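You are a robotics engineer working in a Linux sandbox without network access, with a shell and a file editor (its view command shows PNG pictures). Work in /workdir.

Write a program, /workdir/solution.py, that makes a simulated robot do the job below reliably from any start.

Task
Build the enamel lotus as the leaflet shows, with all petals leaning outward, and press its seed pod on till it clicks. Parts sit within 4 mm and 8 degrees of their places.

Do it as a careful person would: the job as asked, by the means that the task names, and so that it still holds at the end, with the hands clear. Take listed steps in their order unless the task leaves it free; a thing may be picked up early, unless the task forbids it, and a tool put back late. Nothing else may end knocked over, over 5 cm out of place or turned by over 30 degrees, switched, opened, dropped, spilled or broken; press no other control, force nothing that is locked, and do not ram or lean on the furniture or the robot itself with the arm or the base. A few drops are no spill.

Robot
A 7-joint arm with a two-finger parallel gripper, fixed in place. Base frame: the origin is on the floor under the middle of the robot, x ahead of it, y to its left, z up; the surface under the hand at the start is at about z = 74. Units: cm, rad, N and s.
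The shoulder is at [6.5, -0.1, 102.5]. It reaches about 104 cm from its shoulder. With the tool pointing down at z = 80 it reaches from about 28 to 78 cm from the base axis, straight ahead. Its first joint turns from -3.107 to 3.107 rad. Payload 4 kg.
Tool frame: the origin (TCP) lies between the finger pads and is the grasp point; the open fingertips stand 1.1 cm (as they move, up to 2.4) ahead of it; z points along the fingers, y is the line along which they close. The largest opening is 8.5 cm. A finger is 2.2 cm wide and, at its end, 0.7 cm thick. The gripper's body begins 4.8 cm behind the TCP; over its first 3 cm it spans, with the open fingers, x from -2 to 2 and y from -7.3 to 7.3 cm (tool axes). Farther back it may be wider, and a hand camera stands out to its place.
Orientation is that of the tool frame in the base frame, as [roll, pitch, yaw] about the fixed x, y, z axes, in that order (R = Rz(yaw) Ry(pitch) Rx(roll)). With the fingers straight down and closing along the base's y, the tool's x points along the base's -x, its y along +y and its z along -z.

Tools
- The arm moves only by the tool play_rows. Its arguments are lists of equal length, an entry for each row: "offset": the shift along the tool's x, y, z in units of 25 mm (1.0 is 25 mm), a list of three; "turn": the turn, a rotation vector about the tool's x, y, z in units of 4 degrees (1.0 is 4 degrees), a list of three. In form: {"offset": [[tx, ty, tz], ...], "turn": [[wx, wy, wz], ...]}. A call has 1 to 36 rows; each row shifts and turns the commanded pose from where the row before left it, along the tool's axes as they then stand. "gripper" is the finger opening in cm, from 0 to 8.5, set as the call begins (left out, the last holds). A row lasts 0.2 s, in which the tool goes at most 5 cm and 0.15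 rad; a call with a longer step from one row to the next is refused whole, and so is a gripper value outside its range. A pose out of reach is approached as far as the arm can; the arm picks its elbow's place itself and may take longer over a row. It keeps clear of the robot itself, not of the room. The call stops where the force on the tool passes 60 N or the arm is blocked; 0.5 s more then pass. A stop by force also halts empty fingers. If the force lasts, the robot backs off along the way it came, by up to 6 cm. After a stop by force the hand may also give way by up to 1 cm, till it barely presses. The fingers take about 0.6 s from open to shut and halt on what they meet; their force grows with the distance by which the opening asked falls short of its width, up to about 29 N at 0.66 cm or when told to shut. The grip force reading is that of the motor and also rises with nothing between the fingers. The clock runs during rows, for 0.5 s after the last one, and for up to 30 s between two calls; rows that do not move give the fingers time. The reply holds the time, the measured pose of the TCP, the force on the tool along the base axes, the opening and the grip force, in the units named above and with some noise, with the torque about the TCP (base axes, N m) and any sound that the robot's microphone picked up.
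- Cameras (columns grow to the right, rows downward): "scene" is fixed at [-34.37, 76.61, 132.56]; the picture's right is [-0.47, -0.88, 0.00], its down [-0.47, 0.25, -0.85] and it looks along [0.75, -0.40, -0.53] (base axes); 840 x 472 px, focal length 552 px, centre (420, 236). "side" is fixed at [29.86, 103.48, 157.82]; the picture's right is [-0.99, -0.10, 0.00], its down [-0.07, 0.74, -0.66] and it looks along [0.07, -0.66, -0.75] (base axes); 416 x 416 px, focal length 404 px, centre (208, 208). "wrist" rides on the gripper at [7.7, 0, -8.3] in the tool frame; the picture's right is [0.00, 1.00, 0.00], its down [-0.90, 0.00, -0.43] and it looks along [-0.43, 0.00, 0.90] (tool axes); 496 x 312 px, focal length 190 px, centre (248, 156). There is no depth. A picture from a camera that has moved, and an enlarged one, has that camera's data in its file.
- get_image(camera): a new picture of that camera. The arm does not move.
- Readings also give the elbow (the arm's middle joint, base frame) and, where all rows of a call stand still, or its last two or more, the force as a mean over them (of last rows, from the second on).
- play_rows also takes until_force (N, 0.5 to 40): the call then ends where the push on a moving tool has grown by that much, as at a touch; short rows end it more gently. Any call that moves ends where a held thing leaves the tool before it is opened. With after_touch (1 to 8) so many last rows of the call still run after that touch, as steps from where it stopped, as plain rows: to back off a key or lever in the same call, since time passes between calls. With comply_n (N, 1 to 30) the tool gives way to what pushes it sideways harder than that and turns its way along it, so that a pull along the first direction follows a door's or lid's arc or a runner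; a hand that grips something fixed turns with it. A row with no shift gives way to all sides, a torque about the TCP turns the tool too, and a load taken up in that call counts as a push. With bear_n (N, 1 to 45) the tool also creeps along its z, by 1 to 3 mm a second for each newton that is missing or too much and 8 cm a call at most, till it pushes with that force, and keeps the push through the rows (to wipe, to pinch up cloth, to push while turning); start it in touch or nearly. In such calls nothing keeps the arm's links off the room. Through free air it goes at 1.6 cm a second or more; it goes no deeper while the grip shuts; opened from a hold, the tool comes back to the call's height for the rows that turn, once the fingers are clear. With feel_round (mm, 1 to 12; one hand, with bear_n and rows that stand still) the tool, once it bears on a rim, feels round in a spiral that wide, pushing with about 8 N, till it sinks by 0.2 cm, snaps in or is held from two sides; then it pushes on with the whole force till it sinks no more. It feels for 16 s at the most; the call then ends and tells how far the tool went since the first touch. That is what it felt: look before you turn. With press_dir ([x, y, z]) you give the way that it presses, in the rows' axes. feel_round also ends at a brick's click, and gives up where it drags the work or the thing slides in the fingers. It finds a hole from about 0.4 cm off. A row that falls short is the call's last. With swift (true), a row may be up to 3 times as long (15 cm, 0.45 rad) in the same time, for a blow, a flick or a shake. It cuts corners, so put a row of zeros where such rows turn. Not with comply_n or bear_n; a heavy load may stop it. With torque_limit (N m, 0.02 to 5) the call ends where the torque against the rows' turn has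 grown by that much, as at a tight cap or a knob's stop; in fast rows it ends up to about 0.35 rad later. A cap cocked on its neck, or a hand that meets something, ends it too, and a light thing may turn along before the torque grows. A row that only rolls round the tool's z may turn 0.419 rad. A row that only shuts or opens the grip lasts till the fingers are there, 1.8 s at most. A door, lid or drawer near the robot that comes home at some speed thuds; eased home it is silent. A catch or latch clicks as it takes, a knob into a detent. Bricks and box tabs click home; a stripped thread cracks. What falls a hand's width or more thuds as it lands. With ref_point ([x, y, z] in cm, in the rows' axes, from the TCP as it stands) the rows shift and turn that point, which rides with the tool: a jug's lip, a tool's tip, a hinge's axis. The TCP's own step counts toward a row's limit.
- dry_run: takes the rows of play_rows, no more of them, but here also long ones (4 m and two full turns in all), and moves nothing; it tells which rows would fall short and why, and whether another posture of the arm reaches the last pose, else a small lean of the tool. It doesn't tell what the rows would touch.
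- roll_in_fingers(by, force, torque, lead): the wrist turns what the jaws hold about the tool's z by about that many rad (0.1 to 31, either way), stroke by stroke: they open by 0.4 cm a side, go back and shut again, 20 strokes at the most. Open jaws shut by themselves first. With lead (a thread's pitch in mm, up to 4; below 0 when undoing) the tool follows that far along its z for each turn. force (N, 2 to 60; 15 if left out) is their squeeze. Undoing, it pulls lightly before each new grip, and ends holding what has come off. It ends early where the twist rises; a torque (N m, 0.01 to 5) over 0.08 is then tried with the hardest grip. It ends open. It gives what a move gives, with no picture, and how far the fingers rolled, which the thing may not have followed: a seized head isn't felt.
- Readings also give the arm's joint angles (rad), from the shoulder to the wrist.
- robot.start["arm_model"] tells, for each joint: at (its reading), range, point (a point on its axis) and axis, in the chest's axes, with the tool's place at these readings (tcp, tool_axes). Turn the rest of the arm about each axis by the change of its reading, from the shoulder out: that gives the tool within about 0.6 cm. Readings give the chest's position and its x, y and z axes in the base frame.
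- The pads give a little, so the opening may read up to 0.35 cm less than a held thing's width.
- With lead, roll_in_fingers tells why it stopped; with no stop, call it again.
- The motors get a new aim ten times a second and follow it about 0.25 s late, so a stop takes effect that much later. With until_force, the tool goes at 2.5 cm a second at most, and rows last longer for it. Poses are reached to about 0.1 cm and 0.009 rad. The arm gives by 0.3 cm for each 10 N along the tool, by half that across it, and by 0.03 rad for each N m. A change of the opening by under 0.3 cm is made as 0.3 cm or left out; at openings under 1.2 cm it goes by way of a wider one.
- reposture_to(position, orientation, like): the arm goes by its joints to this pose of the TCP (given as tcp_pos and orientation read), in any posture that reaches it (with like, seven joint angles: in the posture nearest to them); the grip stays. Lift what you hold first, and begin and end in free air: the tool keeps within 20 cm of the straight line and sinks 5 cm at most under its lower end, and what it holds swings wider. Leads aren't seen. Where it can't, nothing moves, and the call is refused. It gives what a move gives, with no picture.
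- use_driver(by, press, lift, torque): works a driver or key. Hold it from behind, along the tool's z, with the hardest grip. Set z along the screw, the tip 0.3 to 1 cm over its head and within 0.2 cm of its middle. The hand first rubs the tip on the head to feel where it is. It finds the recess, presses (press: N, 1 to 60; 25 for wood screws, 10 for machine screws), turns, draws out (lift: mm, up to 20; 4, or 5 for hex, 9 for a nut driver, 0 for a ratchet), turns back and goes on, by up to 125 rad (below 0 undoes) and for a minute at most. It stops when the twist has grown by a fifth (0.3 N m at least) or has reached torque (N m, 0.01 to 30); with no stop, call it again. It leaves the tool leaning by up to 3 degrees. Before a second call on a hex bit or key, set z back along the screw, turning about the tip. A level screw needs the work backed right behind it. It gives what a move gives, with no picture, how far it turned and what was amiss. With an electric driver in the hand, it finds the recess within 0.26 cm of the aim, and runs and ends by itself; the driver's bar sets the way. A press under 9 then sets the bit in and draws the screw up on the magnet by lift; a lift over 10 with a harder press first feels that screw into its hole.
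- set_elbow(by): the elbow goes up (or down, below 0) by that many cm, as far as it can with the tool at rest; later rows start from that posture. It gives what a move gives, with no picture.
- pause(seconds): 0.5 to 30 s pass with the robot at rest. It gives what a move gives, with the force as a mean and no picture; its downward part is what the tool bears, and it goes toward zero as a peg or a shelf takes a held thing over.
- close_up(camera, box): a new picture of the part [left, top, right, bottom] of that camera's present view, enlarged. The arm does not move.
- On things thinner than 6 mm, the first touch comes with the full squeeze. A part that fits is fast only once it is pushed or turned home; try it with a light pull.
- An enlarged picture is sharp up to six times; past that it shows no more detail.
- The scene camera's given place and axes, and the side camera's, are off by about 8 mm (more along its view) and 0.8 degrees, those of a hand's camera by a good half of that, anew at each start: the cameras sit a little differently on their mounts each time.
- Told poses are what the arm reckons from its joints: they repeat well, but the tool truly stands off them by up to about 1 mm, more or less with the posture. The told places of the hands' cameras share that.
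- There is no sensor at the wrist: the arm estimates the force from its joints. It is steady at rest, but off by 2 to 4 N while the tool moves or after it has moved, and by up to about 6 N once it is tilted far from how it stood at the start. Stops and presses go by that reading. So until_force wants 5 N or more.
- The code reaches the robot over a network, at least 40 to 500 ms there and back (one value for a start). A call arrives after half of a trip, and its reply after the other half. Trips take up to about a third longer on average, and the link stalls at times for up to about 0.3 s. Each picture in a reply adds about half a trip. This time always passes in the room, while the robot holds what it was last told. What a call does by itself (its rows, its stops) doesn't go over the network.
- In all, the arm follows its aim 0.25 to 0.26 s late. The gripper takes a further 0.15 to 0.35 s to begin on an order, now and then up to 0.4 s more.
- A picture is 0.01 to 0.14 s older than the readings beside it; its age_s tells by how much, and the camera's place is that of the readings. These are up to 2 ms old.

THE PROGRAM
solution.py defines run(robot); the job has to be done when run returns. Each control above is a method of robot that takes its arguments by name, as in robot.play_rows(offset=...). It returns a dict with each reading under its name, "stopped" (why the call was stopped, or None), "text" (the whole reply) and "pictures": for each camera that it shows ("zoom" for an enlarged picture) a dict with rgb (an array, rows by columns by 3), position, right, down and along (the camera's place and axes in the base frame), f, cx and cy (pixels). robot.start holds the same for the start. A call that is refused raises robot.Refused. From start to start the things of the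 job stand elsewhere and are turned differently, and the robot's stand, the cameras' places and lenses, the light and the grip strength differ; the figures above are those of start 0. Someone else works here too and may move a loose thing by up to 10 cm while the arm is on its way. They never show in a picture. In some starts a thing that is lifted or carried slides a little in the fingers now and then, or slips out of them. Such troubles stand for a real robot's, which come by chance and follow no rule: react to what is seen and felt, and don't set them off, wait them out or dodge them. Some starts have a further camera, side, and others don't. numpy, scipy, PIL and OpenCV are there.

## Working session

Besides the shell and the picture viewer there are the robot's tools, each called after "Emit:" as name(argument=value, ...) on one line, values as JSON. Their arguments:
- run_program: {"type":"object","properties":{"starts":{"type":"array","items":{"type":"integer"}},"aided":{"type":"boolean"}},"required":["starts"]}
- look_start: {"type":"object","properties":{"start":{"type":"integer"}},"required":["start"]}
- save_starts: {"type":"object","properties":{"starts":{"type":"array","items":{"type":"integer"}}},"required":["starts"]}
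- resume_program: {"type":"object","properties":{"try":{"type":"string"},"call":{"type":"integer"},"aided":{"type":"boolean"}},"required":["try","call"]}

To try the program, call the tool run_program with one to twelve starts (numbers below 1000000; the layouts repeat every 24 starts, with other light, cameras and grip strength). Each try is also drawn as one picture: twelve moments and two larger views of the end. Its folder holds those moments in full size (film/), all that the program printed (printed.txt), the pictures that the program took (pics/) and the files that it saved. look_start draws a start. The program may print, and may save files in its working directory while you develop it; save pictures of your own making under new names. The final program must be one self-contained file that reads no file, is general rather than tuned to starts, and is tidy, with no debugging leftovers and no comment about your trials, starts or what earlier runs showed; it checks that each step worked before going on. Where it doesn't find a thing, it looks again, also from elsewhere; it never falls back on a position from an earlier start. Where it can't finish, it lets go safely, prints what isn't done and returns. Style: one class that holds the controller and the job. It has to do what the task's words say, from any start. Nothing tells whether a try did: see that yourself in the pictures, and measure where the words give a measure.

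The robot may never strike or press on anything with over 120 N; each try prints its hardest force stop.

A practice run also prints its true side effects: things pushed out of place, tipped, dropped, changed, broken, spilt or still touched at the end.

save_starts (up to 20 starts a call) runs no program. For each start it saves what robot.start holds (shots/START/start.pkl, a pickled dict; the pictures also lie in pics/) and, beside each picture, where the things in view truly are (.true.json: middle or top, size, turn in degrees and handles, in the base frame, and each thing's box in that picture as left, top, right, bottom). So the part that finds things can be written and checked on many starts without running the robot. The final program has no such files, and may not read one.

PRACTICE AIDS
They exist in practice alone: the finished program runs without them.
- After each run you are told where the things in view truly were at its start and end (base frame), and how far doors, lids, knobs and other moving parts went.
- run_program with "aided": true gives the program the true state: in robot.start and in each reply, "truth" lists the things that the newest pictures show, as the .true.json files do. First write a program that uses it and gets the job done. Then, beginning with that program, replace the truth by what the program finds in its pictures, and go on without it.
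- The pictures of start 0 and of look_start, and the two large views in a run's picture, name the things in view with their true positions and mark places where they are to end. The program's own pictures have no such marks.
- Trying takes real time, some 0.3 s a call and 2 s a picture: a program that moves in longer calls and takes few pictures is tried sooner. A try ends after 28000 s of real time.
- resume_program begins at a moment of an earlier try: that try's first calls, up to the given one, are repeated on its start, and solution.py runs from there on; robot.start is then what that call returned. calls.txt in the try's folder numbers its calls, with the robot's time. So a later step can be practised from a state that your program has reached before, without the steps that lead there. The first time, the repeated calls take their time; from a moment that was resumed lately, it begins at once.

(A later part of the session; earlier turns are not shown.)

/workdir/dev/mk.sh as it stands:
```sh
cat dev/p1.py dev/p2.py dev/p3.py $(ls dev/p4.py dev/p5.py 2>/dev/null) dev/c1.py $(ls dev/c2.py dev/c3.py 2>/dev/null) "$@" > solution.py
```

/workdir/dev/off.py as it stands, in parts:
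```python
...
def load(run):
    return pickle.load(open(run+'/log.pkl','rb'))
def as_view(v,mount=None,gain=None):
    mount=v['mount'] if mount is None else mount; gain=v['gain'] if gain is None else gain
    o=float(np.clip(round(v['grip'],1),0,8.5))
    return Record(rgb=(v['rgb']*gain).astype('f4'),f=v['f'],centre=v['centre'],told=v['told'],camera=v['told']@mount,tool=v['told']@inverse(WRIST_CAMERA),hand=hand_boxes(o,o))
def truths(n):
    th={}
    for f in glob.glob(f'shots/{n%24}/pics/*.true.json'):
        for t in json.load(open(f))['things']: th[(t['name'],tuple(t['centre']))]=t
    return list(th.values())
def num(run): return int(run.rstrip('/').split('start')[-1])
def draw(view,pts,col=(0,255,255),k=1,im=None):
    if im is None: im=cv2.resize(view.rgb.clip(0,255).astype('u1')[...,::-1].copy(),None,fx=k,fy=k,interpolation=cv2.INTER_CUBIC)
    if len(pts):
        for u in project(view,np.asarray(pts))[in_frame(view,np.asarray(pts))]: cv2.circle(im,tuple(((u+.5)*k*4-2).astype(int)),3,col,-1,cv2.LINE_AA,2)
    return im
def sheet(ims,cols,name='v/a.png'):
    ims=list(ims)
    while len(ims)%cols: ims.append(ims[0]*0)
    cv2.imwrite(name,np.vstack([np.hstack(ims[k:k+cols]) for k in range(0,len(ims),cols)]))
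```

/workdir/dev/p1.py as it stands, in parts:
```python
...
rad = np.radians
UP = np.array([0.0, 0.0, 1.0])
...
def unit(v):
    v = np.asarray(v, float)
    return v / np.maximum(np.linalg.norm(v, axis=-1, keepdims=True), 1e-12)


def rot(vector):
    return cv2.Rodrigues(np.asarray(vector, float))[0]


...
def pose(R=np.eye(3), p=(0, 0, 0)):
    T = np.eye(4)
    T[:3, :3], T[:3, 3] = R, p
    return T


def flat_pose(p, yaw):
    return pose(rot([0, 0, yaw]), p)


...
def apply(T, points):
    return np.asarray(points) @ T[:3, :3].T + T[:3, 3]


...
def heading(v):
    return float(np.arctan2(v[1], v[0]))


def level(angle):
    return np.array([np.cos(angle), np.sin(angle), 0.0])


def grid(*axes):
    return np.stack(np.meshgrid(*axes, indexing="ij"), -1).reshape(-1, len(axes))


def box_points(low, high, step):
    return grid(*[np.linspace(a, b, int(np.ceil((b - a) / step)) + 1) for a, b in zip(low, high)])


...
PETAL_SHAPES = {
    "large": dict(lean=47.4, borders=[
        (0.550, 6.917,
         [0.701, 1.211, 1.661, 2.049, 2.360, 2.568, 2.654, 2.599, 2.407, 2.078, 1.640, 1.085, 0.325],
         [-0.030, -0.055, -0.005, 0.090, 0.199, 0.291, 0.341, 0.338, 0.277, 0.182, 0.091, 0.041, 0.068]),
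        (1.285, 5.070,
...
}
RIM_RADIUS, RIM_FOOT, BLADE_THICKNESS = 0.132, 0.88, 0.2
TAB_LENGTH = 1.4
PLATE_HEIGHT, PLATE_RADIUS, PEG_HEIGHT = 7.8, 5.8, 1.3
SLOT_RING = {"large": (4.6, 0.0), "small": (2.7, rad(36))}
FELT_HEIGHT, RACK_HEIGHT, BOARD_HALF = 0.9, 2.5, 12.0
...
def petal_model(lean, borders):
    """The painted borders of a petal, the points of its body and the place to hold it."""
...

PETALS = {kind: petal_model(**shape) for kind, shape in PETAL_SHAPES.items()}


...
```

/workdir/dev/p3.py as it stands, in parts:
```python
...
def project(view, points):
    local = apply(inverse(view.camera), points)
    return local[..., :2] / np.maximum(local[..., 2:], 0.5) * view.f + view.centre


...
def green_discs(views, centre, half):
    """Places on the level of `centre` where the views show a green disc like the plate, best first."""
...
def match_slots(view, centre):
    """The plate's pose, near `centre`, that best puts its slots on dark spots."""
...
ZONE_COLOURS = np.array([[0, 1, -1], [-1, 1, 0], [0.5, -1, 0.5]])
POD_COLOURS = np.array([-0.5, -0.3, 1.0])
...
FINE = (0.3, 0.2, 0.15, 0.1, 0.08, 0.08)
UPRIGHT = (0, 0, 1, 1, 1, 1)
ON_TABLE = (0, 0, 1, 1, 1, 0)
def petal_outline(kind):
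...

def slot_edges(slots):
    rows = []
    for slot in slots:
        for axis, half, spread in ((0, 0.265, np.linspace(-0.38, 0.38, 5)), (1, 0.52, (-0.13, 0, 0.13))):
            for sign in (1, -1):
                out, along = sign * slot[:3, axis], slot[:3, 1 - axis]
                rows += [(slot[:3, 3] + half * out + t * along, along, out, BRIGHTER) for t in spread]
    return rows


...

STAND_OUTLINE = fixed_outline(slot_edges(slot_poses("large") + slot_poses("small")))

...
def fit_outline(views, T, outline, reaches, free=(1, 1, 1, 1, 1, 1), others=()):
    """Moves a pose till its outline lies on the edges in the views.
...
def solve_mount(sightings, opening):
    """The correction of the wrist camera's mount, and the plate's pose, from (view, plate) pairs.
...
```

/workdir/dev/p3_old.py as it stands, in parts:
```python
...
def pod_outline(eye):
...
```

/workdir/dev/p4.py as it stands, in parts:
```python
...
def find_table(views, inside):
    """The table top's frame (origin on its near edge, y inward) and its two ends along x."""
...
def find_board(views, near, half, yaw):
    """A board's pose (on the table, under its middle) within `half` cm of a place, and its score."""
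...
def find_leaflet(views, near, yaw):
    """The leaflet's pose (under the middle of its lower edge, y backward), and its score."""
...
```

```bash
cd /workdir && cat dev/c1.py dev/dbg.py dev/e6.py dev/off.py dev/t3.py dev/sh.py; tail -n 50 dev/p3_old.py
```

```text
# ---------------------------------------------------------------- the controller and the job

class LotusBuilder:
    """Finds the stand and the parts, and builds the lotus. A setback is raised as RuntimeError."""

    def __init__(self, robot):
        self.robot = robot
        self.chain = arm_chain(robot.start)
        self.reading = robot.start
        self.aim = tool_pose(robot.start)
        self.settled = True
        self.mount, self.gain = np.eye(4), np.ones(3)
        self.table = TABLE_HEIGHT
        self.plate = self.leaflet = self.top = self.held = None
        self.boards, self.parts = [], []

    # ------------------------------------------------------------ moving

    @property
    def tool(self):
        return tool_pose(self.reading)

    @property
    def hand(self):
        opening = float(np.clip(round(self.reading["grip_width"], 1), 0, WIDE_OPEN))
        return hand_boxes(opening, opening)

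    def play(self, offsets, turns, **options):
        self.reading = self.robot.play_rows(offset=offsets, turn=turns, **options)
        self.settled = False

    def move(self, target, step=3.0, **options):
        """Goes straight to a pose. Tells whether it got there without a stop."""
        start = self.aim
        turn, shift = rot_vector(start[:3, :3].T @ target[:3, :3]), target[:3, 3] - start[:3, 3]
        count = int(np.clip(np.ceil(max(np.linalg.norm(shift) / step, np.linalg.norm(turn) / 0.1)), 1, 36))
        offsets = [((start[:3, :3] @ rot(turn * k / count)).T @ shift / count / 2.5).tolist() for k in range(count)]
        self.play(offsets, [(turn / count / rad(4)).tolist()] * count, **options)
        arrived = (not self.reading["stopped"] and np.linalg.norm(self.tool[:3, 3] - target[:3, 3]) < 0.7
                   and turn_between(self.tool, target) < 0.05)
        self.aim = target if arrived else self.tool
        return arrived

    def grip(self, opening, rows=5):
        self.play([[0, 0, 0]] * rows, [[0, 0, 0]] * rows, gripper=float(opening))
        return self.reading["grip_width"]

    def headroom(self, T):
        """How far the hand, and what it holds, stays above all that may stand on the table."""
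        points = self.hand.corners
        if self.held:
            points = np.vstack([points, apply(self.held.grip, MODELS[self.held.kind].body[::6])])
        points = apply(T, points)
        roof = np.full(len(points), self.table + 10.0)
        if self.plate is not None:
            roof[np.linalg.norm(points[:, :2] - self.plate[:2, 3], axis=1) < 13] = self.table + 15.5
        return min((points[:, 2] - roof).min(), self.room_clearance(points) - 2)

    def room_clearance(self, points):
        """How far the points stay from the leaflet and from the walls round the table."""
        return np.inf

    def lifted(self, T):
        """The pose raised till the arm can travel from it."""
        for _ in range(12):
            missing = 1.0 - self.headroom(T)
            if missing < 0.05:
                break
            T = shifted(T, min(missing, 3) * UP)
        return T

    def hub(self, q):
        """A posture over the table's near side, facing the same way as `q`."""
        return np.array([q[0], 0.25, 0, 1.4, 0, 1.3, np.clip(q[4] + q[6], -2.6, 2.6)])

    def travel(self, target, posture):
        """Goes by the joints, clear of everything, to a pose in free air."""
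        if self.headroom(self.aim) < 0.5:
            self.move(self.lifted(self.aim))
        here = np.array(self.reading["joint angles"])

        def worst(route):
            steps = [q for a, b in zip([here] + route, route)
                     for q in np.linspace(a, b, int(np.abs(b - a).max() / 0.08) + 2)[1:]]
            return min(self.headroom(forward(self.chain, q)[0]) for q in steps)

        routes = [[posture], [(here + posture) / 2 - [0, 0.2, 0, 0, 0, 0, 0], posture],
                  [self.hub((here + posture) / 2), posture], [self.hub(here), self.hub(posture), posture]]
        route = next((r for r in routes if worst(r) > -0.5), None) or max(routes, key=worst)
        for q in route[:-1]:
            self.reposture(forward(self.chain, q)[0], q)
        self.reposture(target, posture)

    def reposture(self, target, posture, splits=2):
        """One move by the joints. If refused it is halved, and at last left to the arm's own choice."""
        like = {"like": [float(angle) for angle in posture]} if splits >= 0 else {}
        try:
            self.reading = self.robot.reposture_to(
                position=target[:3, 3].tolist(),
                orientation=Rotation.from_matrix(target[:3, :3]).as_euler("xyz").tolist(), **like)
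        except self.robot.Refused as refusal:
            if splits < 0:
                raise RuntimeError(f"no way to a pose: {refusal}") from None
            if splits > 0:
                halfway = (np.array(self.reading["joint angles"]) + posture) / 2
                self.reposture(forward(self.chain, halfway)[0], halfway, splits - 1)
            self.reposture(target, posture, splits - 1)
        self.settled = False
        if self.reading["stopped"] or np.linalg.norm(self.tool[:3, 3] - target[:3, 3]) > 1.0:
            self.aim = self.tool
            raise RuntimeError("the arm was stopped on its way")
        self.aim = target

    # ------------------------------------------------------------ looking

    def look(self, point=None, half=None):
        """A wrist picture: the whole view, or enlarged to `half` cm above and below a point."""
        if not self.settled:
            self.reading = self.robot.pause(seconds=0.6)
            self.settled = True
            if np.linalg.norm(self.tool[:3, 3] - self.aim[:3, 3]) > 0.1 or turn_between(self.tool, self.aim) > 0.012:
                self.aim = self.tool
        if point is None:
            picture = self.robot.get_image(camera="wrist")["pictures"]["wrist"]
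        else:
            lens = self.robot.start["pictures"]["wrist"]
            size = np.array(lens["rgb"].shape[1::-1])
            local = apply(inverse(self.tool @ WRIST_CAMERA @ self.mount), point)
            depth = max(local[2], 2.0)
            reach = size / 2 * np.clip(2 * lens["f"] * half / depth / size[1], 1 / 6, 0.95)
            middle = np.clip(lens["f"] * local[:2] / depth + [lens["cx"], lens["cy"]], reach, size - reach)
            box = np.r_[middle - reach, middle + reach].round().astype(int).tolist()
            picture = self.robot.close_up(camera="wrist", box=box)["pictures"]["zoom"]
        return make_view(picture, self.mount, self.gain, self.hand)

    def stand_off(self, target, distance, side, slant, spin, above=0.28):
        """Takes the camera to look at a point, from nearer the robot if need be. Tells whether it could."""
        toward = heading(self.chain.shoulder - target)
        for yielding in (0, 0.15, 0.3, 0.45, 0.6):
            lean = slant * level(toward + side) + yielding * level(toward)
            T = looking_pose(target, distance, heading(lean), np.linalg.norm(lean), toward + spin, above)
            posture = posture_along(self.chain, [T]) if self.headroom(T) > -0.5 else None
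            if posture is not None:
                self.travel(T, posture)
                return True
        return False

    # ------------------------------------------------------------ finding the stand

    def sight_plate(self, centre):
        """Looks closely at the plate near `centre`; gives the view and the plate's pose, or None."""
        view = self.look(centre, 10)
        plate, share = fit_outline([view], match_slots(view, centre), STAND_OUTLINE, FINE[:3] * 2 + FINE, UPRIGHT)
        return (view, plate) if share > 0.5 else None

    def find_stand(self):
        middle = np.r_[self.chain.shoulder[:2] + [45, 0], self.table + PLATE_HEIGHT]
        views = [make_view(picture) for picture in self.robot.start["pictures"].values()]
        for bearing in (0, 0.7, -0.7, 1.4, -1.4, None):
            for centre in green_discs(views, middle, 80):
                if self.stand_off(centre, 34, 0, 0.1, 0):
                    for disc in green_discs([self.look()], centre, 16)[:1]:
                        sighting = self.sight_plate(disc)
                        if sighting:
                            self.plate = sighting[1]
                            return
            if bearing is not None:
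                self.stand_off(np.r_[self.chain.shoulder[:2], self.table] + 52 * level(bearing), 48, 0, 0.2, 0)
                views = [self.look()]
        raise RuntimeError("the stand was not found")

    def calibrate(self):
        """Learns the wrist camera's mount and colours, and the table's height, from the stand's slots."""
        for _ in range(3):
            self.find_stand()
            sightings = []
            for side, slant, spin in ((0, 0.3, 0), (-1.2, 0.1, -1.3), (0.6, 0.45, -2.5),
                                      (3.1, 0.2, 0), (-0.6, 0.45, 2.5), (1.2, 0.1, 1.3)):
                if self.stand_off(self.plate[:3, 3], 23, side, slant, spin, above=0.05):
                    sightings.append(self.sight_plate(self.plate[:3, 3]))
            sightings = [sighting for sighting in sightings if sighting]
            if len(sightings) >= 4:
                mount, plate, miss = solve_mount(sightings, self.reading["grip_width"])
                if miss < 0.06:
                    self.mount, self.plate, self.table = mount, plate, plate[2, 3] - PLATE_HEIGHT
                    return
        raise RuntimeError("the wrist camera could not be calibrated on the stand")


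import pickle, time, traceback
np.set_printoptions(precision=2, suppress=True, linewidth=200)
def ds(T): return f"{T[:3,3]} {Rotation.from_matrix(T[:3,:3]).as_euler('xyz',degrees=True).round(1)}"
class Dbg(LotusBuilder):
    log = []
    tag = ''
    def look(self, point=None, half=None):
        g = self.gain; self.gain = np.ones(3)
        v = super().look(point, half); self.gain = g
        self.log.append(dict(tag=self.tag, rgb=v.rgb.astype('u1'), f=v.f, centre=v.centre, told=v.told, mount=self.mount, gain=g, grip=self.reading['grip_width'], t=self.reading['time_s']))
        v.rgb = (v.rgb * g).astype('f4')
        return v
    def dump(self, **more):
        pickle.dump(dict(views=self.log, **more), open('log.pkl', 'wb'))
TABLE_HEIGHT=74.0
MODELS=PETALS
_sm=solve_mount
def solve_mount(s):
    r=_sm(s); print('cal',len(s),ds(r[0]),ds(r[1]),round(r[2],3)); return r
def run(robot):
    b=Dbg(robot); b.log.clear(); t0=time.time()
    try:
        b.tag='cal'; b.calibrate()
        foot=np.r_[b.chain.shoulder[:2],b.table]; a0=heading(b.plate[:3,3]-foot)
        b.tag='wide'
        for a in (.55,0,-.55):
            print(b.stand_off(foot+68*level(a0+a),54,0,.22,0,above=.2),end=' '); b.look()
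        b.tag='leaf'; b.stand_off(foot+85*level(a0),60,0,.6,0,above=.1); b.look()
        print('t',b.reading['time_s'],time.time()-t0)
    except Exception: traceback.print_exc()
    b.dump(mount=b.mount,plate=b.plate,start={k:v for k,v in robot.start.items() if k!='pictures'},truth=b.reading.get('truth'))
import subprocess,os,glob,json,re,sys
TABLE_HEIGHT=74.0
exec(''.join(open(f'dev/{n}.py').read() for n in ('p1','p2','p3','p4','p5','c1','c2','c3','dbg') if os.path.exists(f'dev/{n}.py')))
def load(run):
    return pickle.load(open(run+'/log.pkl','rb'))
def as_view(v,mount=None,gain=None):
    mount=v['mount'] if mount is None else mount; gain=v['gain'] if gain is None else gain
    o=float(np.clip(round(v['grip'],1),0,8.5))
    return Record(rgb=(v['rgb']*gain).astype('f4'),f=v['f'],centre=v['centre'],told=v['told'],camera=v['told']@mount,tool=v['told']@inverse(WRIST_CAMERA),hand=hand_boxes(o,o))
def truths(n):
    th={}
    for f in glob.glob(f'shots/{n%24}/pics/*.true.json'):
        for t in json.load(open(f))['things']: th[(t['name'],tuple(t['centre']))]=t
    return list(th.values())
def num(run): return int(run.rstrip('/').split('start')[-1])
def draw(view,pts,col=(0,255,255),k=1,im=None):
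    if im is None: im=cv2.resize(view.rgb.clip(0,255).astype('u1')[...,::-1].copy(),None,fx=k,fy=k,interpolation=cv2.INTER_CUBIC)
    if len(pts):
        for u in project(view,np.asarray(pts))[in_frame(view,np.asarray(pts))]: cv2.circle(im,tuple(((u+.5)*k*4-2).astype(int)),3,col,-1,cv2.LINE_AA,2)
    return im
def sheet(ims,cols,name='v/a.png'):
    ims=list(ims)
    while len(ims)%cols: ims.append(ims[0]*0)
    cv2.imwrite(name,np.vstack([np.hstack(ims[k:k+cols]) for k in range(0,len(ims),cols)]))
exec(open('dev/off.py').read())
ims=[]
for run in sorted(glob.glob('runs/014_*'),key=num):
    L=load(run); c=L['plate'][:3,3]*[1,1,0]+[0,0,74]; t0=time.time()
    g=1
    V=[as_view(v,L['mount'],g) for v in L['views'] if v['tag'] in('wide','leaf')]
    top=find_table(V,c); F=top.frame; yaw=heading(F[:,0]); t1=time.time()
    B=[find_board(V,c+s*30*F[:3,0]+5*F[:3,1],22,yaw) for s in (-1,1)]; t2=time.time()
    lf=find_leaflet(V,c+35*F[:3,1],yaw); t3=time.time()
    B2=[fit_outline(V,b,BOARD_OUTLINE,(1,.8,.6,.4,.3,.3),ON_TABLE) for b,_ in B]
    def f(T): return '%.1f %.1f %.1f'%(*T[:2,3],np.degrees(heading(T[:,0])))
    print(num(run),g,f(F),top.ends,[(f(b),round(s,2)) for b,s in B2],np.round([b[1] for b in B],2),f(lf[0]@pose(p=[0,9.65,0])),round(lf[1],2),np.round([t1-t0,t2-t1,t3-t2],1))
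    print('     ',[(t['name'][:7],t['centre'][:2],t['yaw']) for t in truths(num(run)) if 'board' in t['name'] or 'leaf' in t['name']])
    pts=np.vstack([apply(F,box_points((top.ends[0],0,0),(top.ends[1],0,0),2)),apply(F,grid(top.ends,np.arange(0,80,2),[0]))]+[apply(b,BOARD_OUTLINE(0)[0][::2]) for b,_ in B2]+[apply(lf[0]@pose(rot([-LEAFLET_LEAN,0,0])),np.vstack([grid([-21,21],[0],np.arange(0,28.2,1)),grid(np.arange(-21,21.1,1),[0],[0,28.2])]))])
    if num(run) in (0,4,13): ims+=[draw(v,pts,(255,0,0)) for v in V]
sheet(ims,4)
import sys,pickle,cv2,numpy as np
# sh.py cols tags(,) logs...
cols=int(sys.argv[1]); tags=sys.argv[2].split(','); ims=[]
for f in sys.argv[3:]:
    for i,v in enumerate(pickle.load(open(f if f.endswith('pkl') else f+'/log.pkl','rb'))['views']):
        if 'all' in tags or v['tag'] in tags or str(i) in tags or any('-' in t and int(t.split('-')[0])<=i<=int(t.split('-')[1]) for t in tags):
            im=cv2.resize(v['rgb'][...,::-1].copy(),(496,312)); cv2.putText(im,f"{f.split('/')[1]} {i} {v['tag']}",(4,14),0,.5,(0,255,255)); ims.append(im)
while len(ims)%cols: ims.append(ims[0]*0)
cv2.imwrite('v/a.png',np.vstack([np.hstack(ims[k:k+cols]) for k in range(0,len(ims),cols)]))
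def make_view(picture, mount=np.eye(4)):
    axes = Rotation.from_matrix(np.array([picture[k] for k in ("right", "down", "along")]).T).as_matrix()
    told = pose(axes, picture["position"])
    return Record(rgb=np.asarray(picture["rgb"], np.float32), f=picture["f"], told=told, camera=told @ mount,
                  centre=np.array([picture["cx"], picture["cy"]]) - 0.5, tool=told @ inverse(WRIST_CAMERA))


def fingertip(opening):
    """How far the fingertips stand ahead of the TCP."""
    return np.sqrt(5.75 ** 2 - (opening / 2 - 0.57) ** 2) - 3.3


# The pod's frame sits under its ferrule, z toward the seeds; the profile lists (z, radius).
POD_PROFILE = np.array([(0, 0), (0, 1.09), (1.26, 1.06), (2.65, 1.57), (4.26, 1.57), (4.42, 1.52), (4.56, 1.2), (4.56, 0)])
POD_EDGE = np.array([-0.5, -0.3, 1.0])


def pod_outline(eye):
    z, r = POD_PROFILE.T
    slant = unit(np.diff(POD_PROFILE, axis=0))
    distance, toward = np.hypot(*eye[:2]), heading(eye)
    rows = []

    def normal(face, radial):
        return slant[face, 0] * radial - slant[face, 1] * UP

    def hidden(p):
        ray = p + np.arange(0.4, 5, 0.3)[:, None] * unit(eye - p)
        return (np.hypot(ray[:, 0], ray[:, 1]) < np.interp(ray[:, 2], z[1:-1], r[1:-1], 0, 0) - 0.04).any()

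    for face in (1, 2, 3):
        cosine = (r[face] + slant[face, 1] / slant[face, 0] * (eye[2] - z[face])) / max(distance, 1e-6)
        for side in (1, -1) if abs(cosine) < 0.97 else ():
            radial = level(toward + side * np.arccos(cosine))
            for t in np.linspace(0.1, 0.9, 8):
                height, radius = POD_PROFILE[face] + t * (POD_PROFILE[face + 1] - POD_PROFILE[face])
                along = slant[face, 1] * radial + slant[face, 0] * UP
                rows.append((radius * radial + height * UP, along, normal(face, radial), POD_EDGE))
    for angle in toward + rad(np.arange(5, 360, 10)):
        radial, along = level(angle), level(angle + np.pi / 2)
        for ring in range(1, len(z) - 1):
            p = r[ring] * radial + z[ring] * UP
            below, above = (normal(face, radial) @ unit(eye - p) for face in (ring - 1, ring))
            if ring == 2:
                if min(below, above) > 0.3:
                    rows.append((p, along, UP, np.array([0.0, 1.0, -1.0])))
            elif below * above < 0:
                out = abs(above) * normal(ring - 1, radial) + abs(below) * normal(ring, radial)
                rows.append((p, along, unit(out), POD_EDGE))
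    return [np.array(column) for column in zip(*[row for row in rows if not hidden(row[0])])]
```

View /workdir/start0/pics/000_scene.png

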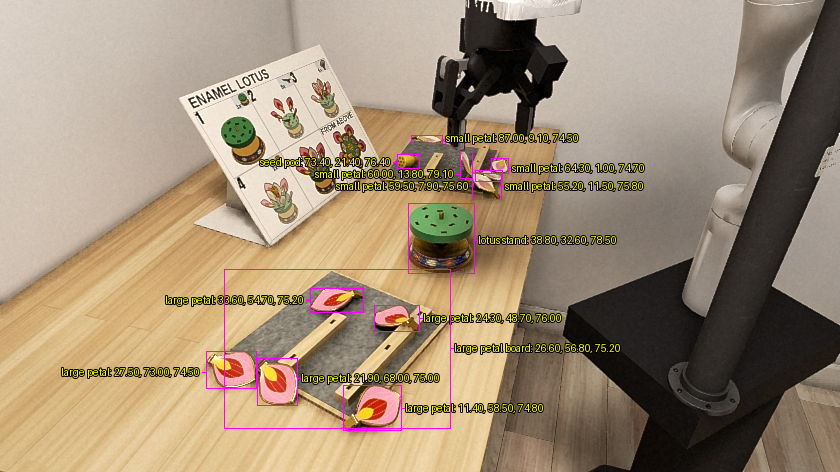

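```bash
cd /workdir && python dev/t3.py 2>&1 | tail -30; cat shots/0/pics/000_scene.true.json | head -c 3500; ls runs/014_start0
```

```text
0 1 27.5 21.3 -44.9 [-59.0, 69.0] [('26.5 57.9 -61.8', 0.33), ('70.1 12.7 -45.5', 0.39)] [0.79 0.79] 75.6 48.6 -55.5 0.79 [0.1 1.4 0.8]
      [('large p', [26.6, 56.8], -60.0)]
1 1 35.6 13.0 -45.1 [-69.0, 58.0] [('28.7 54.7 -38.3', 0.88), ('71.6 13.9 -52.6', 0.82)] [0.7  0.84] 74.1 56.2 -44.2 0.83 [0.1 1.6 0.8]
      []
2 1 23.4 25.2 -44.3 [-57.0, 70.0] [('23.7 60.6 -51.9', 0.79), ('70.1 14.7 -46.2', 0.9)] [0.83 0.84] 65.1 66.6 -59.7 0.8 [0.1 1.1 0.6]
      []
4 1 29.9 6.4 -90.1 [-62.0, 65.0] [('53.4 41.7 -94.4', 0.32), ('54.5 -26.8 -90.3', 0.85)] [0.59 0.67] 88.4 -0.4 -105.5 0.86 [0.1 1.  0.6]
      [('small p', [54.5, -27.0], -90.0)]
5 1 24.9 15.7 -44.7 [-60.0, 68.0] [('22.9 54.5 -43.9', 0.82), ('66.0 8.9 -41.8', 0.81)] [0.73 0.8 ] 66.7 48.7 -38.5 0.92 [0.1 1.1 0.5]
      [('lotus l', [66.3, 48.1], -37.0), ('small p', [66.1, 9.1], -42.0)]
6 1 12.6 28.2 -45.1 [-67.0, 60.0] [('7.9 65.1 -22.8', 0.89), ('50.1 26.7 -39.6', 0.92)] [0.79 0.66] 52.0 66.2 -45.4 0.91 [0.1 1.  0.8]
      [('small p', [50.1, 26.7], -40.0), ('lotus l', [51.2, 65.6], -44.0)]
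8 1 34.2 14.2 -90.3 [-59.0, 68.0] [('59.7 43.5 -89.5', 0.82), ('58.2 -19.0 -96.4', 0.89)] [0.88 0.67] 87.1 12.3 -85.1 0.84 [0.1 1.5 0.8]
      [('large p', [59.6, 43.4], -89.0)]
9 1 31.5 16.8 -45.0 [-69.0, 59.0] [('24.7 60.5 -55.7', 0.64), ('68.5 16.0 -44.4', 0.52)] [0.79 0.86] 72.4 52.8 -50.3 0.84 [0.1 1.1 0.8]
      [('small p', [68.2, 15.9], -45.0)]
12 1 31.9 17.7 -45.2 [-69.0, 59.0] [('21.6 60.3 -32.7', 0.72), ('67.6 15.7 -47.1', 0.72)] [0.7  0.78] 69.7 60.2 -52.2 0.66 [0.1 1.  0.6]
      [('small p', [67.7, 15.4], -47.0)]
13 1 23.3 24.9 -44.8 [-63.0, 64.0] [('21.1 62.9 -52.0', 0.34), ('63.5 19.6 -46.7', 0.43)] [0.76 0.69] 57.1 67.4 -42.2 0.83 [0.1 1.1 0.6]
      [('large p', [21.1, 61.9], -51.0)]
17 1 29.7 8.3 -90.3 [-70.0, 57.0] [('54.4 45.9 -89.8', 0.84), ('54.4 -17.0 -90.1', 0.87)] [0.74 0.73] 86.8 13.6 -85.8 0.71 [0.1 1.  0.5]
      [('small p', [54.5, -17.0], -90.0), ('lotus l', [86.2, 14.3], -87.0)]
19 1 38.4 9.1 -44.3 [-68.0, 59.0] [('30.9 53.0 -44.1', 0.54), ('74.9 10.1 -36.7', 0.41)] [0.62 0.9 ] 73.3 49.9 -42.9 0.9 [0.1 1.1 0.5]
      []
{"time_s": 0.0, "things": [{"name": "lotus stand", "centre": [38.8, 32.6, 78.5], "size": [12.0, 12.0, 9.1], "yaw": 101.0, "tilt": 0, "foot_top_z": [74.0, 83.1], "box": [408, 203, 474, 273]}, {"name": "large petal", "centre": [11.4, 58.5, 74.8], "size": [5.7, 5.3, 6.7], "yaw": -51.0, "tilt": 57, "foot_top_z": [69.8, 79.8], "box": [343, 385, 401, 430]}, {"name": "large petal", "centre": [33.6, 54.7, 75.2], "size": [5.7, 5.3, 6.7], "yaw": 83.0, "tilt": 50, "foot_top_z": [70.9, 79.6], "box": [310, 288, 363, 312]}, {"name": "large petal", "centre": [24.3, 48.7, 76.0], "size": [5.7, 5.3, 6.7], "yaw": 20.0, "tilt": 63, "foot_top_z": [71.8, 80.1], "box": [374, 305, 419, 331]}, {"name": "large petal", "centre": [21.9, 68.0, 75.0], "size":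 [5.7, 5.3, 6.7], "yaw": -135.0, "tilt": 61, "foot_top_z": [70.1, 80.0], "box": [257, 358, 297, 405]}, {"name": "large petal", "centre": [27.5, 73.0, 74.5], "size": [5.7, 5.3, 6.7], "yaw": -126.0, "tilt": 52, "foot_top_z": [69.6, 79.4], "box": [206, 351, 256, 388]}, {"name": "small petal", "centre": [60.0, 13.8, 79.1], "size": [3.0, 4.2, 8.0], "yaw": 46.0, "tilt": 1, "foot_top_z": [75.1, 83.1], "box": [460, 151, 472, 178]}, {"name": "small petal", "centre": [55.2, 11.5, 75.8], "size": [3.0, 4.2, 8.0], "yaw": 15.0, "tilt": 50, "foot_top_z": [72.1, 79.6], "box": [472, 173, 501, 199]}, {"name": "small petal", "centre": [64.3, 1.0, 74.7], "size": [3.0, 4.2, 8.0], "yaw": 89.0, "tilt": 71, "foot_top_z": [71.3, 78.0], "box": [491, 158, 508, 173]}, {"name": "small petal", "centre": [59.5, 7.9, 75.6], "size": [3.0, 4.2, 8.0], "yaw": 11.0, "tilt": 91, "foot_top_z": [73.7, 77.5], "box": [475, 170, 502, 181]}, {"name": "small petal", "centre": [87.0, 9.1, 74.5], "size": [3.0, 4.2, 8.0], "yaw": -133.0, "tilt": 70, "foot_top_z": [71.7, 77.3], "box": [411, 135, 442, 143]}, {"name": "seed pod", "centre": [73.4, 21.4, 76.4], "size": [3.2, 3.2, 4.6], "yaw": -140.0, "tilt": 78, "foot_top_z": [73.8, 78.9], "box": [397, 154, 419, 168]}, {"name": "large petal board", "centre": [26.6, 56.8, 75.2], "size": [24.0, 24.0, 2.5], "yaw": -60.0, "tilt": 0, "foot_top_z": [74.0, 76.5], "box": [224, 269, 450, 428]}]}calls.txt
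film
film.png
log.pkl
pics
printed.txt
solution.py
```

```bash
cd /workdir && cat > dev/t4.py <<'EOF'
exec(open('dev/off.py').read())
ims=[]
for n,tb in ((0,(26.6,56.8,-60)),(13,(21.1,61.9,-51)),(8,(59.6,43.4,-89))):
    L=load(f'runs/014_start{n}')
    V=[as_view(v,L['mount'],1) for v in L['views'] if v['tag'] in('wide',)]
    B=flat_pose([tb[0],tb[1],74],rad(tb[2]))
    v=V[0]; im=draw(v,apply(B,BOARD_OUTLINE(0)[0][::3]),(255,0,0),k=5)
    c=project(v,B[:3,3])*5
    x,y=int(c[0]),int(c[1]); im=cv2.copyMakeBorder(im,400,400,400,400,cv2.BORDER_CONSTANT)
    ims.append(im[y+400-300:y+400+300,x+400-300:x+400+300])
sheet(ims,3)
EOF
python dev/t4.py
```

```text
(no output)
```

View /workdir/v/a.png

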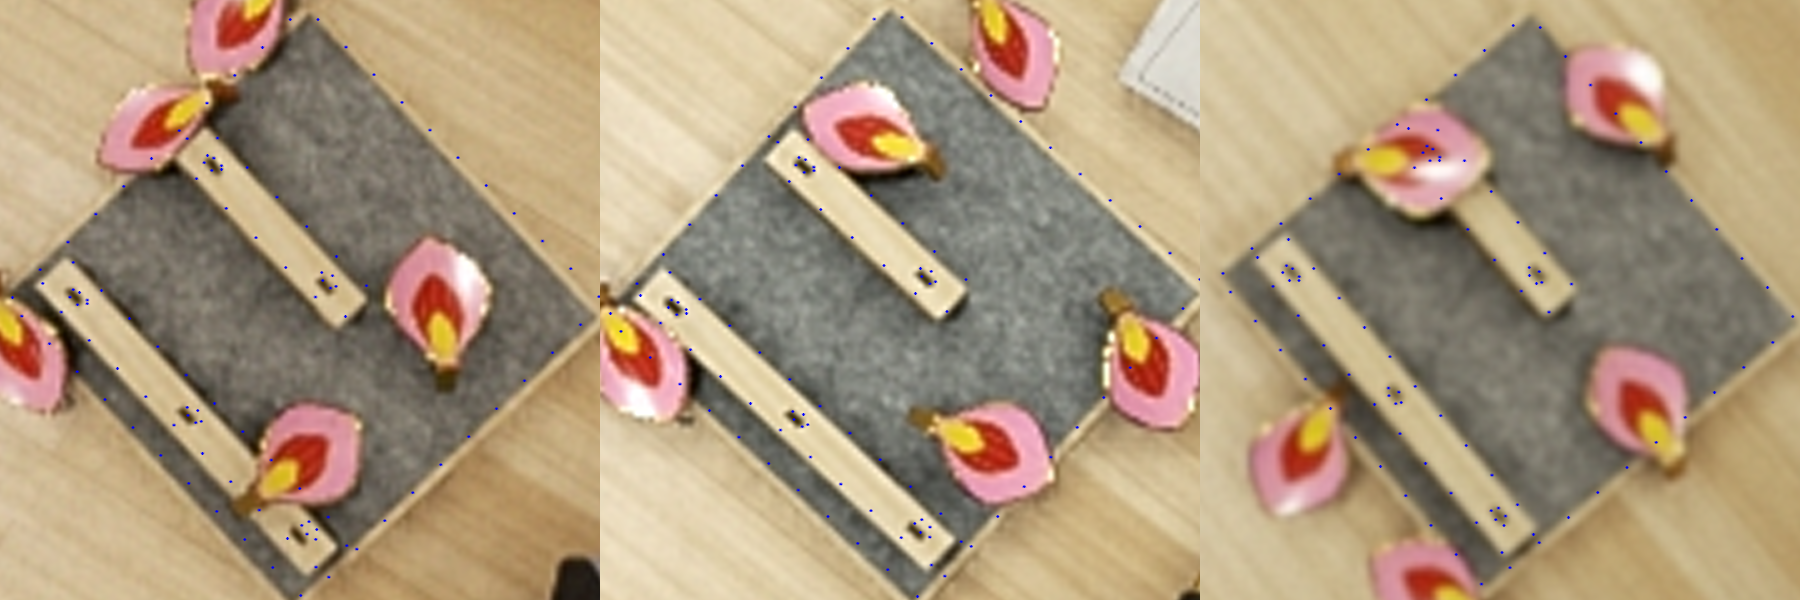

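```bash
cd /workdir && cat dev/t2.py && python dev/t2.py 2>&1 | tail -30
```

```text
exec(open('dev/off.py').read())
S={}
for run in sorted(glob.glob('runs/014_*'),key=num):
    L=load(run); out=[]; V=[as_view(v) for v in L['views'] if v['tag']=='cal']
    c=green_discs([V[0]],L['plate'][:3,3]*[1,1,0]+[0,0,81.8],16)[0]; sg=[]
    for k,w in enumerate(V[1:]):
        P,s=fit_outline([w],match_slots(w,c),STAND_OUTLINE,FINE[:3]*2+FINE,UPRIGHT); out.append(round(s,2))
        if k==0: c=P[:3,3]
        elif s>.5: sg.append((w,P))
    print(num(run),out,c); S[num(run)]=sg
for FA,FB in ((.7,.04),(.6,.04),(.7,.08)):
  E=[]
  for n,sg in S.items():
    m,P,miss=solve_mount(sg,8.52); t=[t for t in truths(n) if t['name']=='lotus stand'][0]
    E.append([*(P[:3,3]-[*t['centre'][:2],81.8]),(np.degrees(heading(P[:,0]))-t['yaw']+90+36)%72-36,miss*10])
  print(FA,FB,np.mean(E,0),np.std(E,0))
print(np.array(E))
for FA,FB in ((.7,.04),(.6,.0),(.5,.02)):
  E=[]
  for n,sg in S.items():
    m,P,miss=solve_mount(sg,8.52); a=[];b=[]
    for v,_ in sg:
        e=find_edges(remounted(v,m),v.tool,fingers_outline(8.52),.15); A=e.points[:,0]>1
        a+=list(e.miss[A&e.found]/e.scale); b+=list(e.miss[~A&e.found]/e.scale)
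    E.append([np.median(a)*10,np.median(b)*10,len(a),len(b),P[2,3]])
  print(FA,FB,np.mean(E,0),np.std(E,0))
0 [1.0, 1.0, 0.99, 0.99, 1.0, 0.97] [39.05 32.51 82.33]
1 [0.8, 0.79, 0.74, 0.78, 0.91, 0.72] [50.89 28.08 81.6 ]
2 [0.93, 0.98, 0.89, 0.99, 0.96, 0.86] [35.13 37.35 81.33]
4 [0.97, 1.0, 0.98, 0.99, 1.0, 0.93] [53.49  6.06 80.9 ]
5 [0.73, 0.87, 0.72, 0.76, 0.91, 0.66] [33.74 25.13 80.93]
6 [0.98, 1.0, 0.99, 0.97, 0.99, 0.99] [29.43 44.63 80.73]
8 [0.79, 0.85, 0.72, 0.93, 0.91, 0.76] [47.3  14.13 80.87]
9 [0.7, 0.82, 0.78, 0.76, 0.72, 0.9, 0.7] [49.27 34.94 82.23]
12 [0.86, 0.94, 0.93, 0.93, 0.92, 0.86] [47.23 32.79 82.31]
13 [1.0, 1.0, 1.0, 0.99, 0.97, 0.99] [40.   41.26 82.6 ]
17 [0.96, 0.99, 0.98, 0.99, 0.99, 0.94] [53.84  8.45 81.55]
19 [0.91, 0.99, 0.97, 0.97, 0.94, 0.86] [48.54 19.09 82.5 ]
0.7 0.04 [-0.02  0.03  0.04  0.02  0.17] [0.04 0.05 0.04 0.36 0.03]
0.6 0.04 [-0.02  0.03  0.04  0.02  0.17] [0.04 0.05 0.04 0.36 0.03]
0.7 0.08 [-0.02  0.03  0.04  0.02  0.17] [0.04 0.05 0.04 0.36 0.03]
[[-0.02  0.04  0.08  0.38  0.15]
 [ 0.02  0.05 -0.01 -0.54  0.18]
 [-0.02  0.    0.07 -0.04  0.15]
 [ 0.03 -0.02  0.06  0.06  0.14]
 [ 0.03 -0.02 -0.01 -0.48  0.21]
 [-0.09  0.03  0.06 -0.43  0.13]
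 [-0.01  0.02  0.03 -0.1   0.21]
 [-0.01  0.13  0.03  0.34  0.2 ]
 [-0.03  0.11  0.11  0.43  0.17]
 [-0.06  0.06  0.04 -0.2   0.14]
 [-0.05  0.03 -0.03  0.48  0.16]
 [-0.06 -0.08  0.06  0.38  0.19]]
0.7 0.04 [ 0.01  0.02 73.17 78.5  81.84] [0.01 0.07 8.35 4.75 0.04]
0.6 0.0 [ 0.01  0.02 73.17 78.5  81.84] [0.01 0.07 8.35 4.75 0.04]
0.5 0.02 [ 0.01  0.02 73.17 78.5  81.84] [0.01 0.07 8.35 4.75 0.04]
```

```bash
cd /workdir && python - <<'EOF'
import re
s=open('dev/p1.py').read()
s=s.replace("TAB_LENGTH = 1.4\n","TAB_LENGTH = 1.4\nTABLE_HEIGHT = 74.0\n")
s=s.replace('''PETALS = {kind: petal_model(**shape) for kind, shape in PETAL_SHAPES.items()}
''','''def pod_model():
    rings = [(z, np.interp(z, *POD_PROFILE[1:-1].T)) for z in np.linspace(0, POD_PROFILE[-1, 0], 12)]
    body = [r * level(a) + z * UP for z, r in rings + [(4.56, 0.6)] for a in rad(np.arange(0, 360, 18))]
    return Record(body=np.array(body), waist=3.45 * UP, width=2 * POD_PROFILE[:, 1].max(), middle=2.6 * UP)


PETALS = {kind: petal_model(**shape) for kind, shape in PETAL_SHAPES.items()}
MODELS = {**PETALS, "pod": pod_model()}
''')
s=s.replace('''RIM_RADIUS, RIM_FOOT''','''# The pod's frame sits under its ferrule, z toward the seeds. Its profile lists (z, radius).
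POD_PROFILE = np.array([(0, 0), (0, 1.09), (1.26, 1.06), (2.65, 1.57), (4.26, 1.57), (4.42, 1.52),
                        (4.56, 1.2), (4.56, 0)])
RIM_RADIUS, RIM_FOOT''',1)
open('dev/p1.py','w').write(s)

s=open('dev/p3.py').read()
s=s.replace('''def slot_edges(slots):''','''def pod_outline(eye):
    z, r = POD_PROFILE.T
    dz, dr = unit(np.diff(POD_PROFILE, axis=0)).T
    rows = []
    for face in (1, 2, 3):
        cosine = (r[face] + dr[face] / dz[face] * (eye[2] - z[face])) / max(np.hypot(*eye[:2]), 1e-6)
        for side in (1, -1) if abs(cosine) < 0.97 else ():
            radial = level(heading(eye) + side * np.arccos(cosine))
            ends = [r[k] * radial + z[k] * UP for k in (face, face + 1)]
            rows += [(p, unit(ends[1] - ends[0]), dz[face] * radial - dr[face] * UP, POD_COLOURS)
                     for p in np.linspace(*ends, 10)[1:-1]]
    radial = np.array([level(angle) for angle in heading(eye) + rad(np.arange(5, 360, 10))])
    for ring in range(1, len(z) - 1):
        points = r[ring] * radial + z[ring] * UP
        normals = [dz[face] * radial - dr[face] * UP for face in (ring - 1, ring)]
        below, above = ((normal * unit(eye - points)).sum(1) for normal in normals)
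        out = unit(np.abs(above)[:, None] * normals[0] + np.abs(below)[:, None] * normals[1])
        for k in np.flatnonzero(np.minimum(below, above) > 0.3 if ring == 2 else below * above < 0):
            edge = (UP, ZONE_COLOURS[0]) if ring == 2 else (out[k], POD_COLOURS)
            rows.append((points[k], [-radial[k, 1], radial[k, 0], 0], *edge))
    columns = [np.array(column) for column in zip(*rows)]
    rays = columns[0] + np.arange(0.4, 5, 0.3)[:, None, None] * unit(eye - columns[0])
    hidden = np.hypot(rays[..., 0], rays[..., 1]) < np.interp(rays[..., 2], z[1:-1], r[1:-1], 0, 0) - 0.04
    return [column[~hidden.any(0)] for column in columns]


def slot_edges(slots):''')
s=s.replace('''STAND_OUTLINE = fixed''','''OUTLINES = {"large": petal_outline("large"), "small": petal_outline("small"), "pod": pod_outline}
STAND_OUTLINE = fixed''')
open('dev/p3.py','w').write(s)
s=open('dev/off.py').read().replace("TABLE_HEIGHT=74.0\n","")
open('dev/off.py','w').write(s)
EOF
cat > dev/t3.py <<'EOF'
exec(open('dev/off.py').read())
ims=[]
for run in sorted(glob.glob('runs/014_*'),key=num):
    L=load(run)
    V=[as_view(v) for v in L['views'] if v['tag']=='cal']
    c=green_discs([V[0]],L['plate'][:3,3]*[1,1,0]+[0,0,81.8],16)[0]; sg=[]
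    for k,w in enumerate(V[1:]):
        P,s=fit_outline([w],match_slots(w,c),STAND_OUTLINE,FINE[:3]*2+FINE,UPRIGHT)
        if k==0: c=P[:3,3]
        elif s>.5: sg.append((w,P))
    m,P,miss=solve_mount(sg,8.52)
    c=P[:3,3]-[0,0,7.8]; t0=time.time()
    g=1
    V=[as_view(v,m,g) for v in L['views'] if v['tag'] in('wide','leaf')]
    top=find_table(V,c); F=top.frame; yaw=heading(F[:,0]); t1=time.time()
    B=[find_board(V,c+s*30*F[:3,0]+5*F[:3,1],22,yaw) for s in (-1,1)]; t2=time.time()
    lf=find_leaflet(V,c+35*F[:3,1],yaw); t3=time.time()
    B2=[fit_outline(V,b,BOARD_OUTLINE,(1,.8,.6,.4,.3,.3),ON_TABLE) for b,_ in B]
    def f(T): return '%.1f %.1f %.1f'%(*T[:2,3],np.degrees(heading(T[:,0])))
    print(num(run),f(F),top.ends,[(f(b),round(s,2)) for b,s in B2],np.round([b[1] for b in B],2),f(lf[0]@pose(p=[0,9.65,0])),round(lf[1],2),[(t['name'][:7],t['centre'][:2],t['yaw']) for t in truths(num(run)) if 'board' in t['name'] or 'leaf' in t['name']])
    pts=np.vstack([apply(F,box_points((top.ends[0],0,0),(top.ends[1],0,0),2)),apply(F,grid(top.ends,np.arange(0,80,2),[0]))]+[apply(b,BOARD_OUTLINE(0)[0][::2]) for b,_ in B2]+[apply(lf[0]@pose(rot([-LEAFLET_LEAN,0,0])),np.vstack([grid([-21,21],[0],np.arange(0,28.2,1)),grid(np.arange(-21,21.1,1),[0],[0,28.2])]))])
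    if num(run) in (0,4,13): ims+=[draw(v,pts,(255,0,0)) for v in V]
sheet(ims,4)
EOF
python dev/t3.py
```

```text
0 27.5 21.3 -44.9 [-58.0, 70.0] [('26.6 56.8 -60.4', 0.92), ('71.2 13.1 -43.8', 0.9)] [0.82 0.89] 75.9 49.1 -54.1 0.84 [('large p', [26.6, 56.8], -60.0)]
1 35.6 13.0 -45.1 [-69.0, 58.0] [('28.8 54.6 -38.3', 0.89), ('71.8 13.9 -52.5', 0.85)] [0.7  0.85] 74.6 55.9 -44.4 0.83 []
2 23.4 25.2 -44.3 [-57.0, 70.0] [('23.7 60.7 -52.1', 0.84), ('70.1 14.7 -46.3', 0.89)] [0.84 0.84] 64.5 67.0 -60.4 0.8 []
4 29.9 6.4 -90.1 [-62.0, 65.0] [('53.0 36.0 -94.0', 0.83), ('54.6 -26.9 -90.0', 0.87)] [0.7  0.67] 88.4 -0.2 -105.1 0.88 [('small p', [54.5, -27.0], -90.0)]
5 25.6 16.5 -44.7 [-60.0, 68.0] [('22.9 54.6 -43.9', 0.84), ('66.1 9.1 -41.5', 0.86)] [0.72 0.8 ] 66.7 48.8 -38.9 0.92 [('lotus l', [66.3, 48.1], -37.0), ('small p', [66.1, 9.1], -42.0)]
6 13.3 28.9 -45.1 [-67.0, 60.0] [('8.0 65.2 -23.0', 0.87), ('50.1 26.7 -39.7', 0.92)] [0.79 0.66] 51.9 66.3 -45.0 0.91 [('small p', [50.1, 26.7], -40.0), ('lotus l', [51.2, 65.6], -44.0)]
8 34.2 14.2 -90.3 [-60.0, 68.0] [('59.6 43.6 -89.3', 0.82), ('58.3 -18.9 -96.0', 0.89)] [0.88 0.67] 87.1 12.3 -84.8 0.84 [('large p', [59.6, 43.4], -89.0)]
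9 31.5 16.8 -45.0 [-69.0, 59.0] [('24.8 60.7 -56.8', 0.89), ('68.4 16.1 -44.9', 0.78)] [0.79 0.87] 72.5 52.6 -50.5 0.86 [('small p', [68.2, 15.9], -45.0)]
12 31.9 17.7 -45.2 [-69.0, 59.0] [('21.7 60.3 -32.4', 0.85), ('67.8 15.7 -46.9', 0.78)] [0.69 0.78] 69.5 60.3 -51.5 0.67 [('small p', [67.7, 15.4], -47.0)]
13 23.3 24.9 -44.8 [-63.0, 65.0] [('21.0 62.2 -50.7', 0.85), ('64.5 20.2 -45.8', 0.77)] [0.8  0.76] 57.2 67.6 -40.8 0.88 [('large p', [21.1, 61.9], -51.0)]
17 29.7 8.3 -90.3 [-70.0, 58.0] [('54.6 45.9 -89.9', 0.83), ('54.4 -17.1 -90.1', 0.87)] [0.74 0.72] 87.0 13.6 -85.9 0.72 [('small p', [54.5, -17.0], -90.0), ('lotus l', [86.2, 14.3], -87.0)]
19 38.9 10.0 -45.3 [-69.0, 59.0] [('30.9 53.1 -45.0', 0.73), ('74.7 10.2 -36.9', 0.74)] [0.64 0.9 ] 74.0 49.9 -43.5 0.91 []
```

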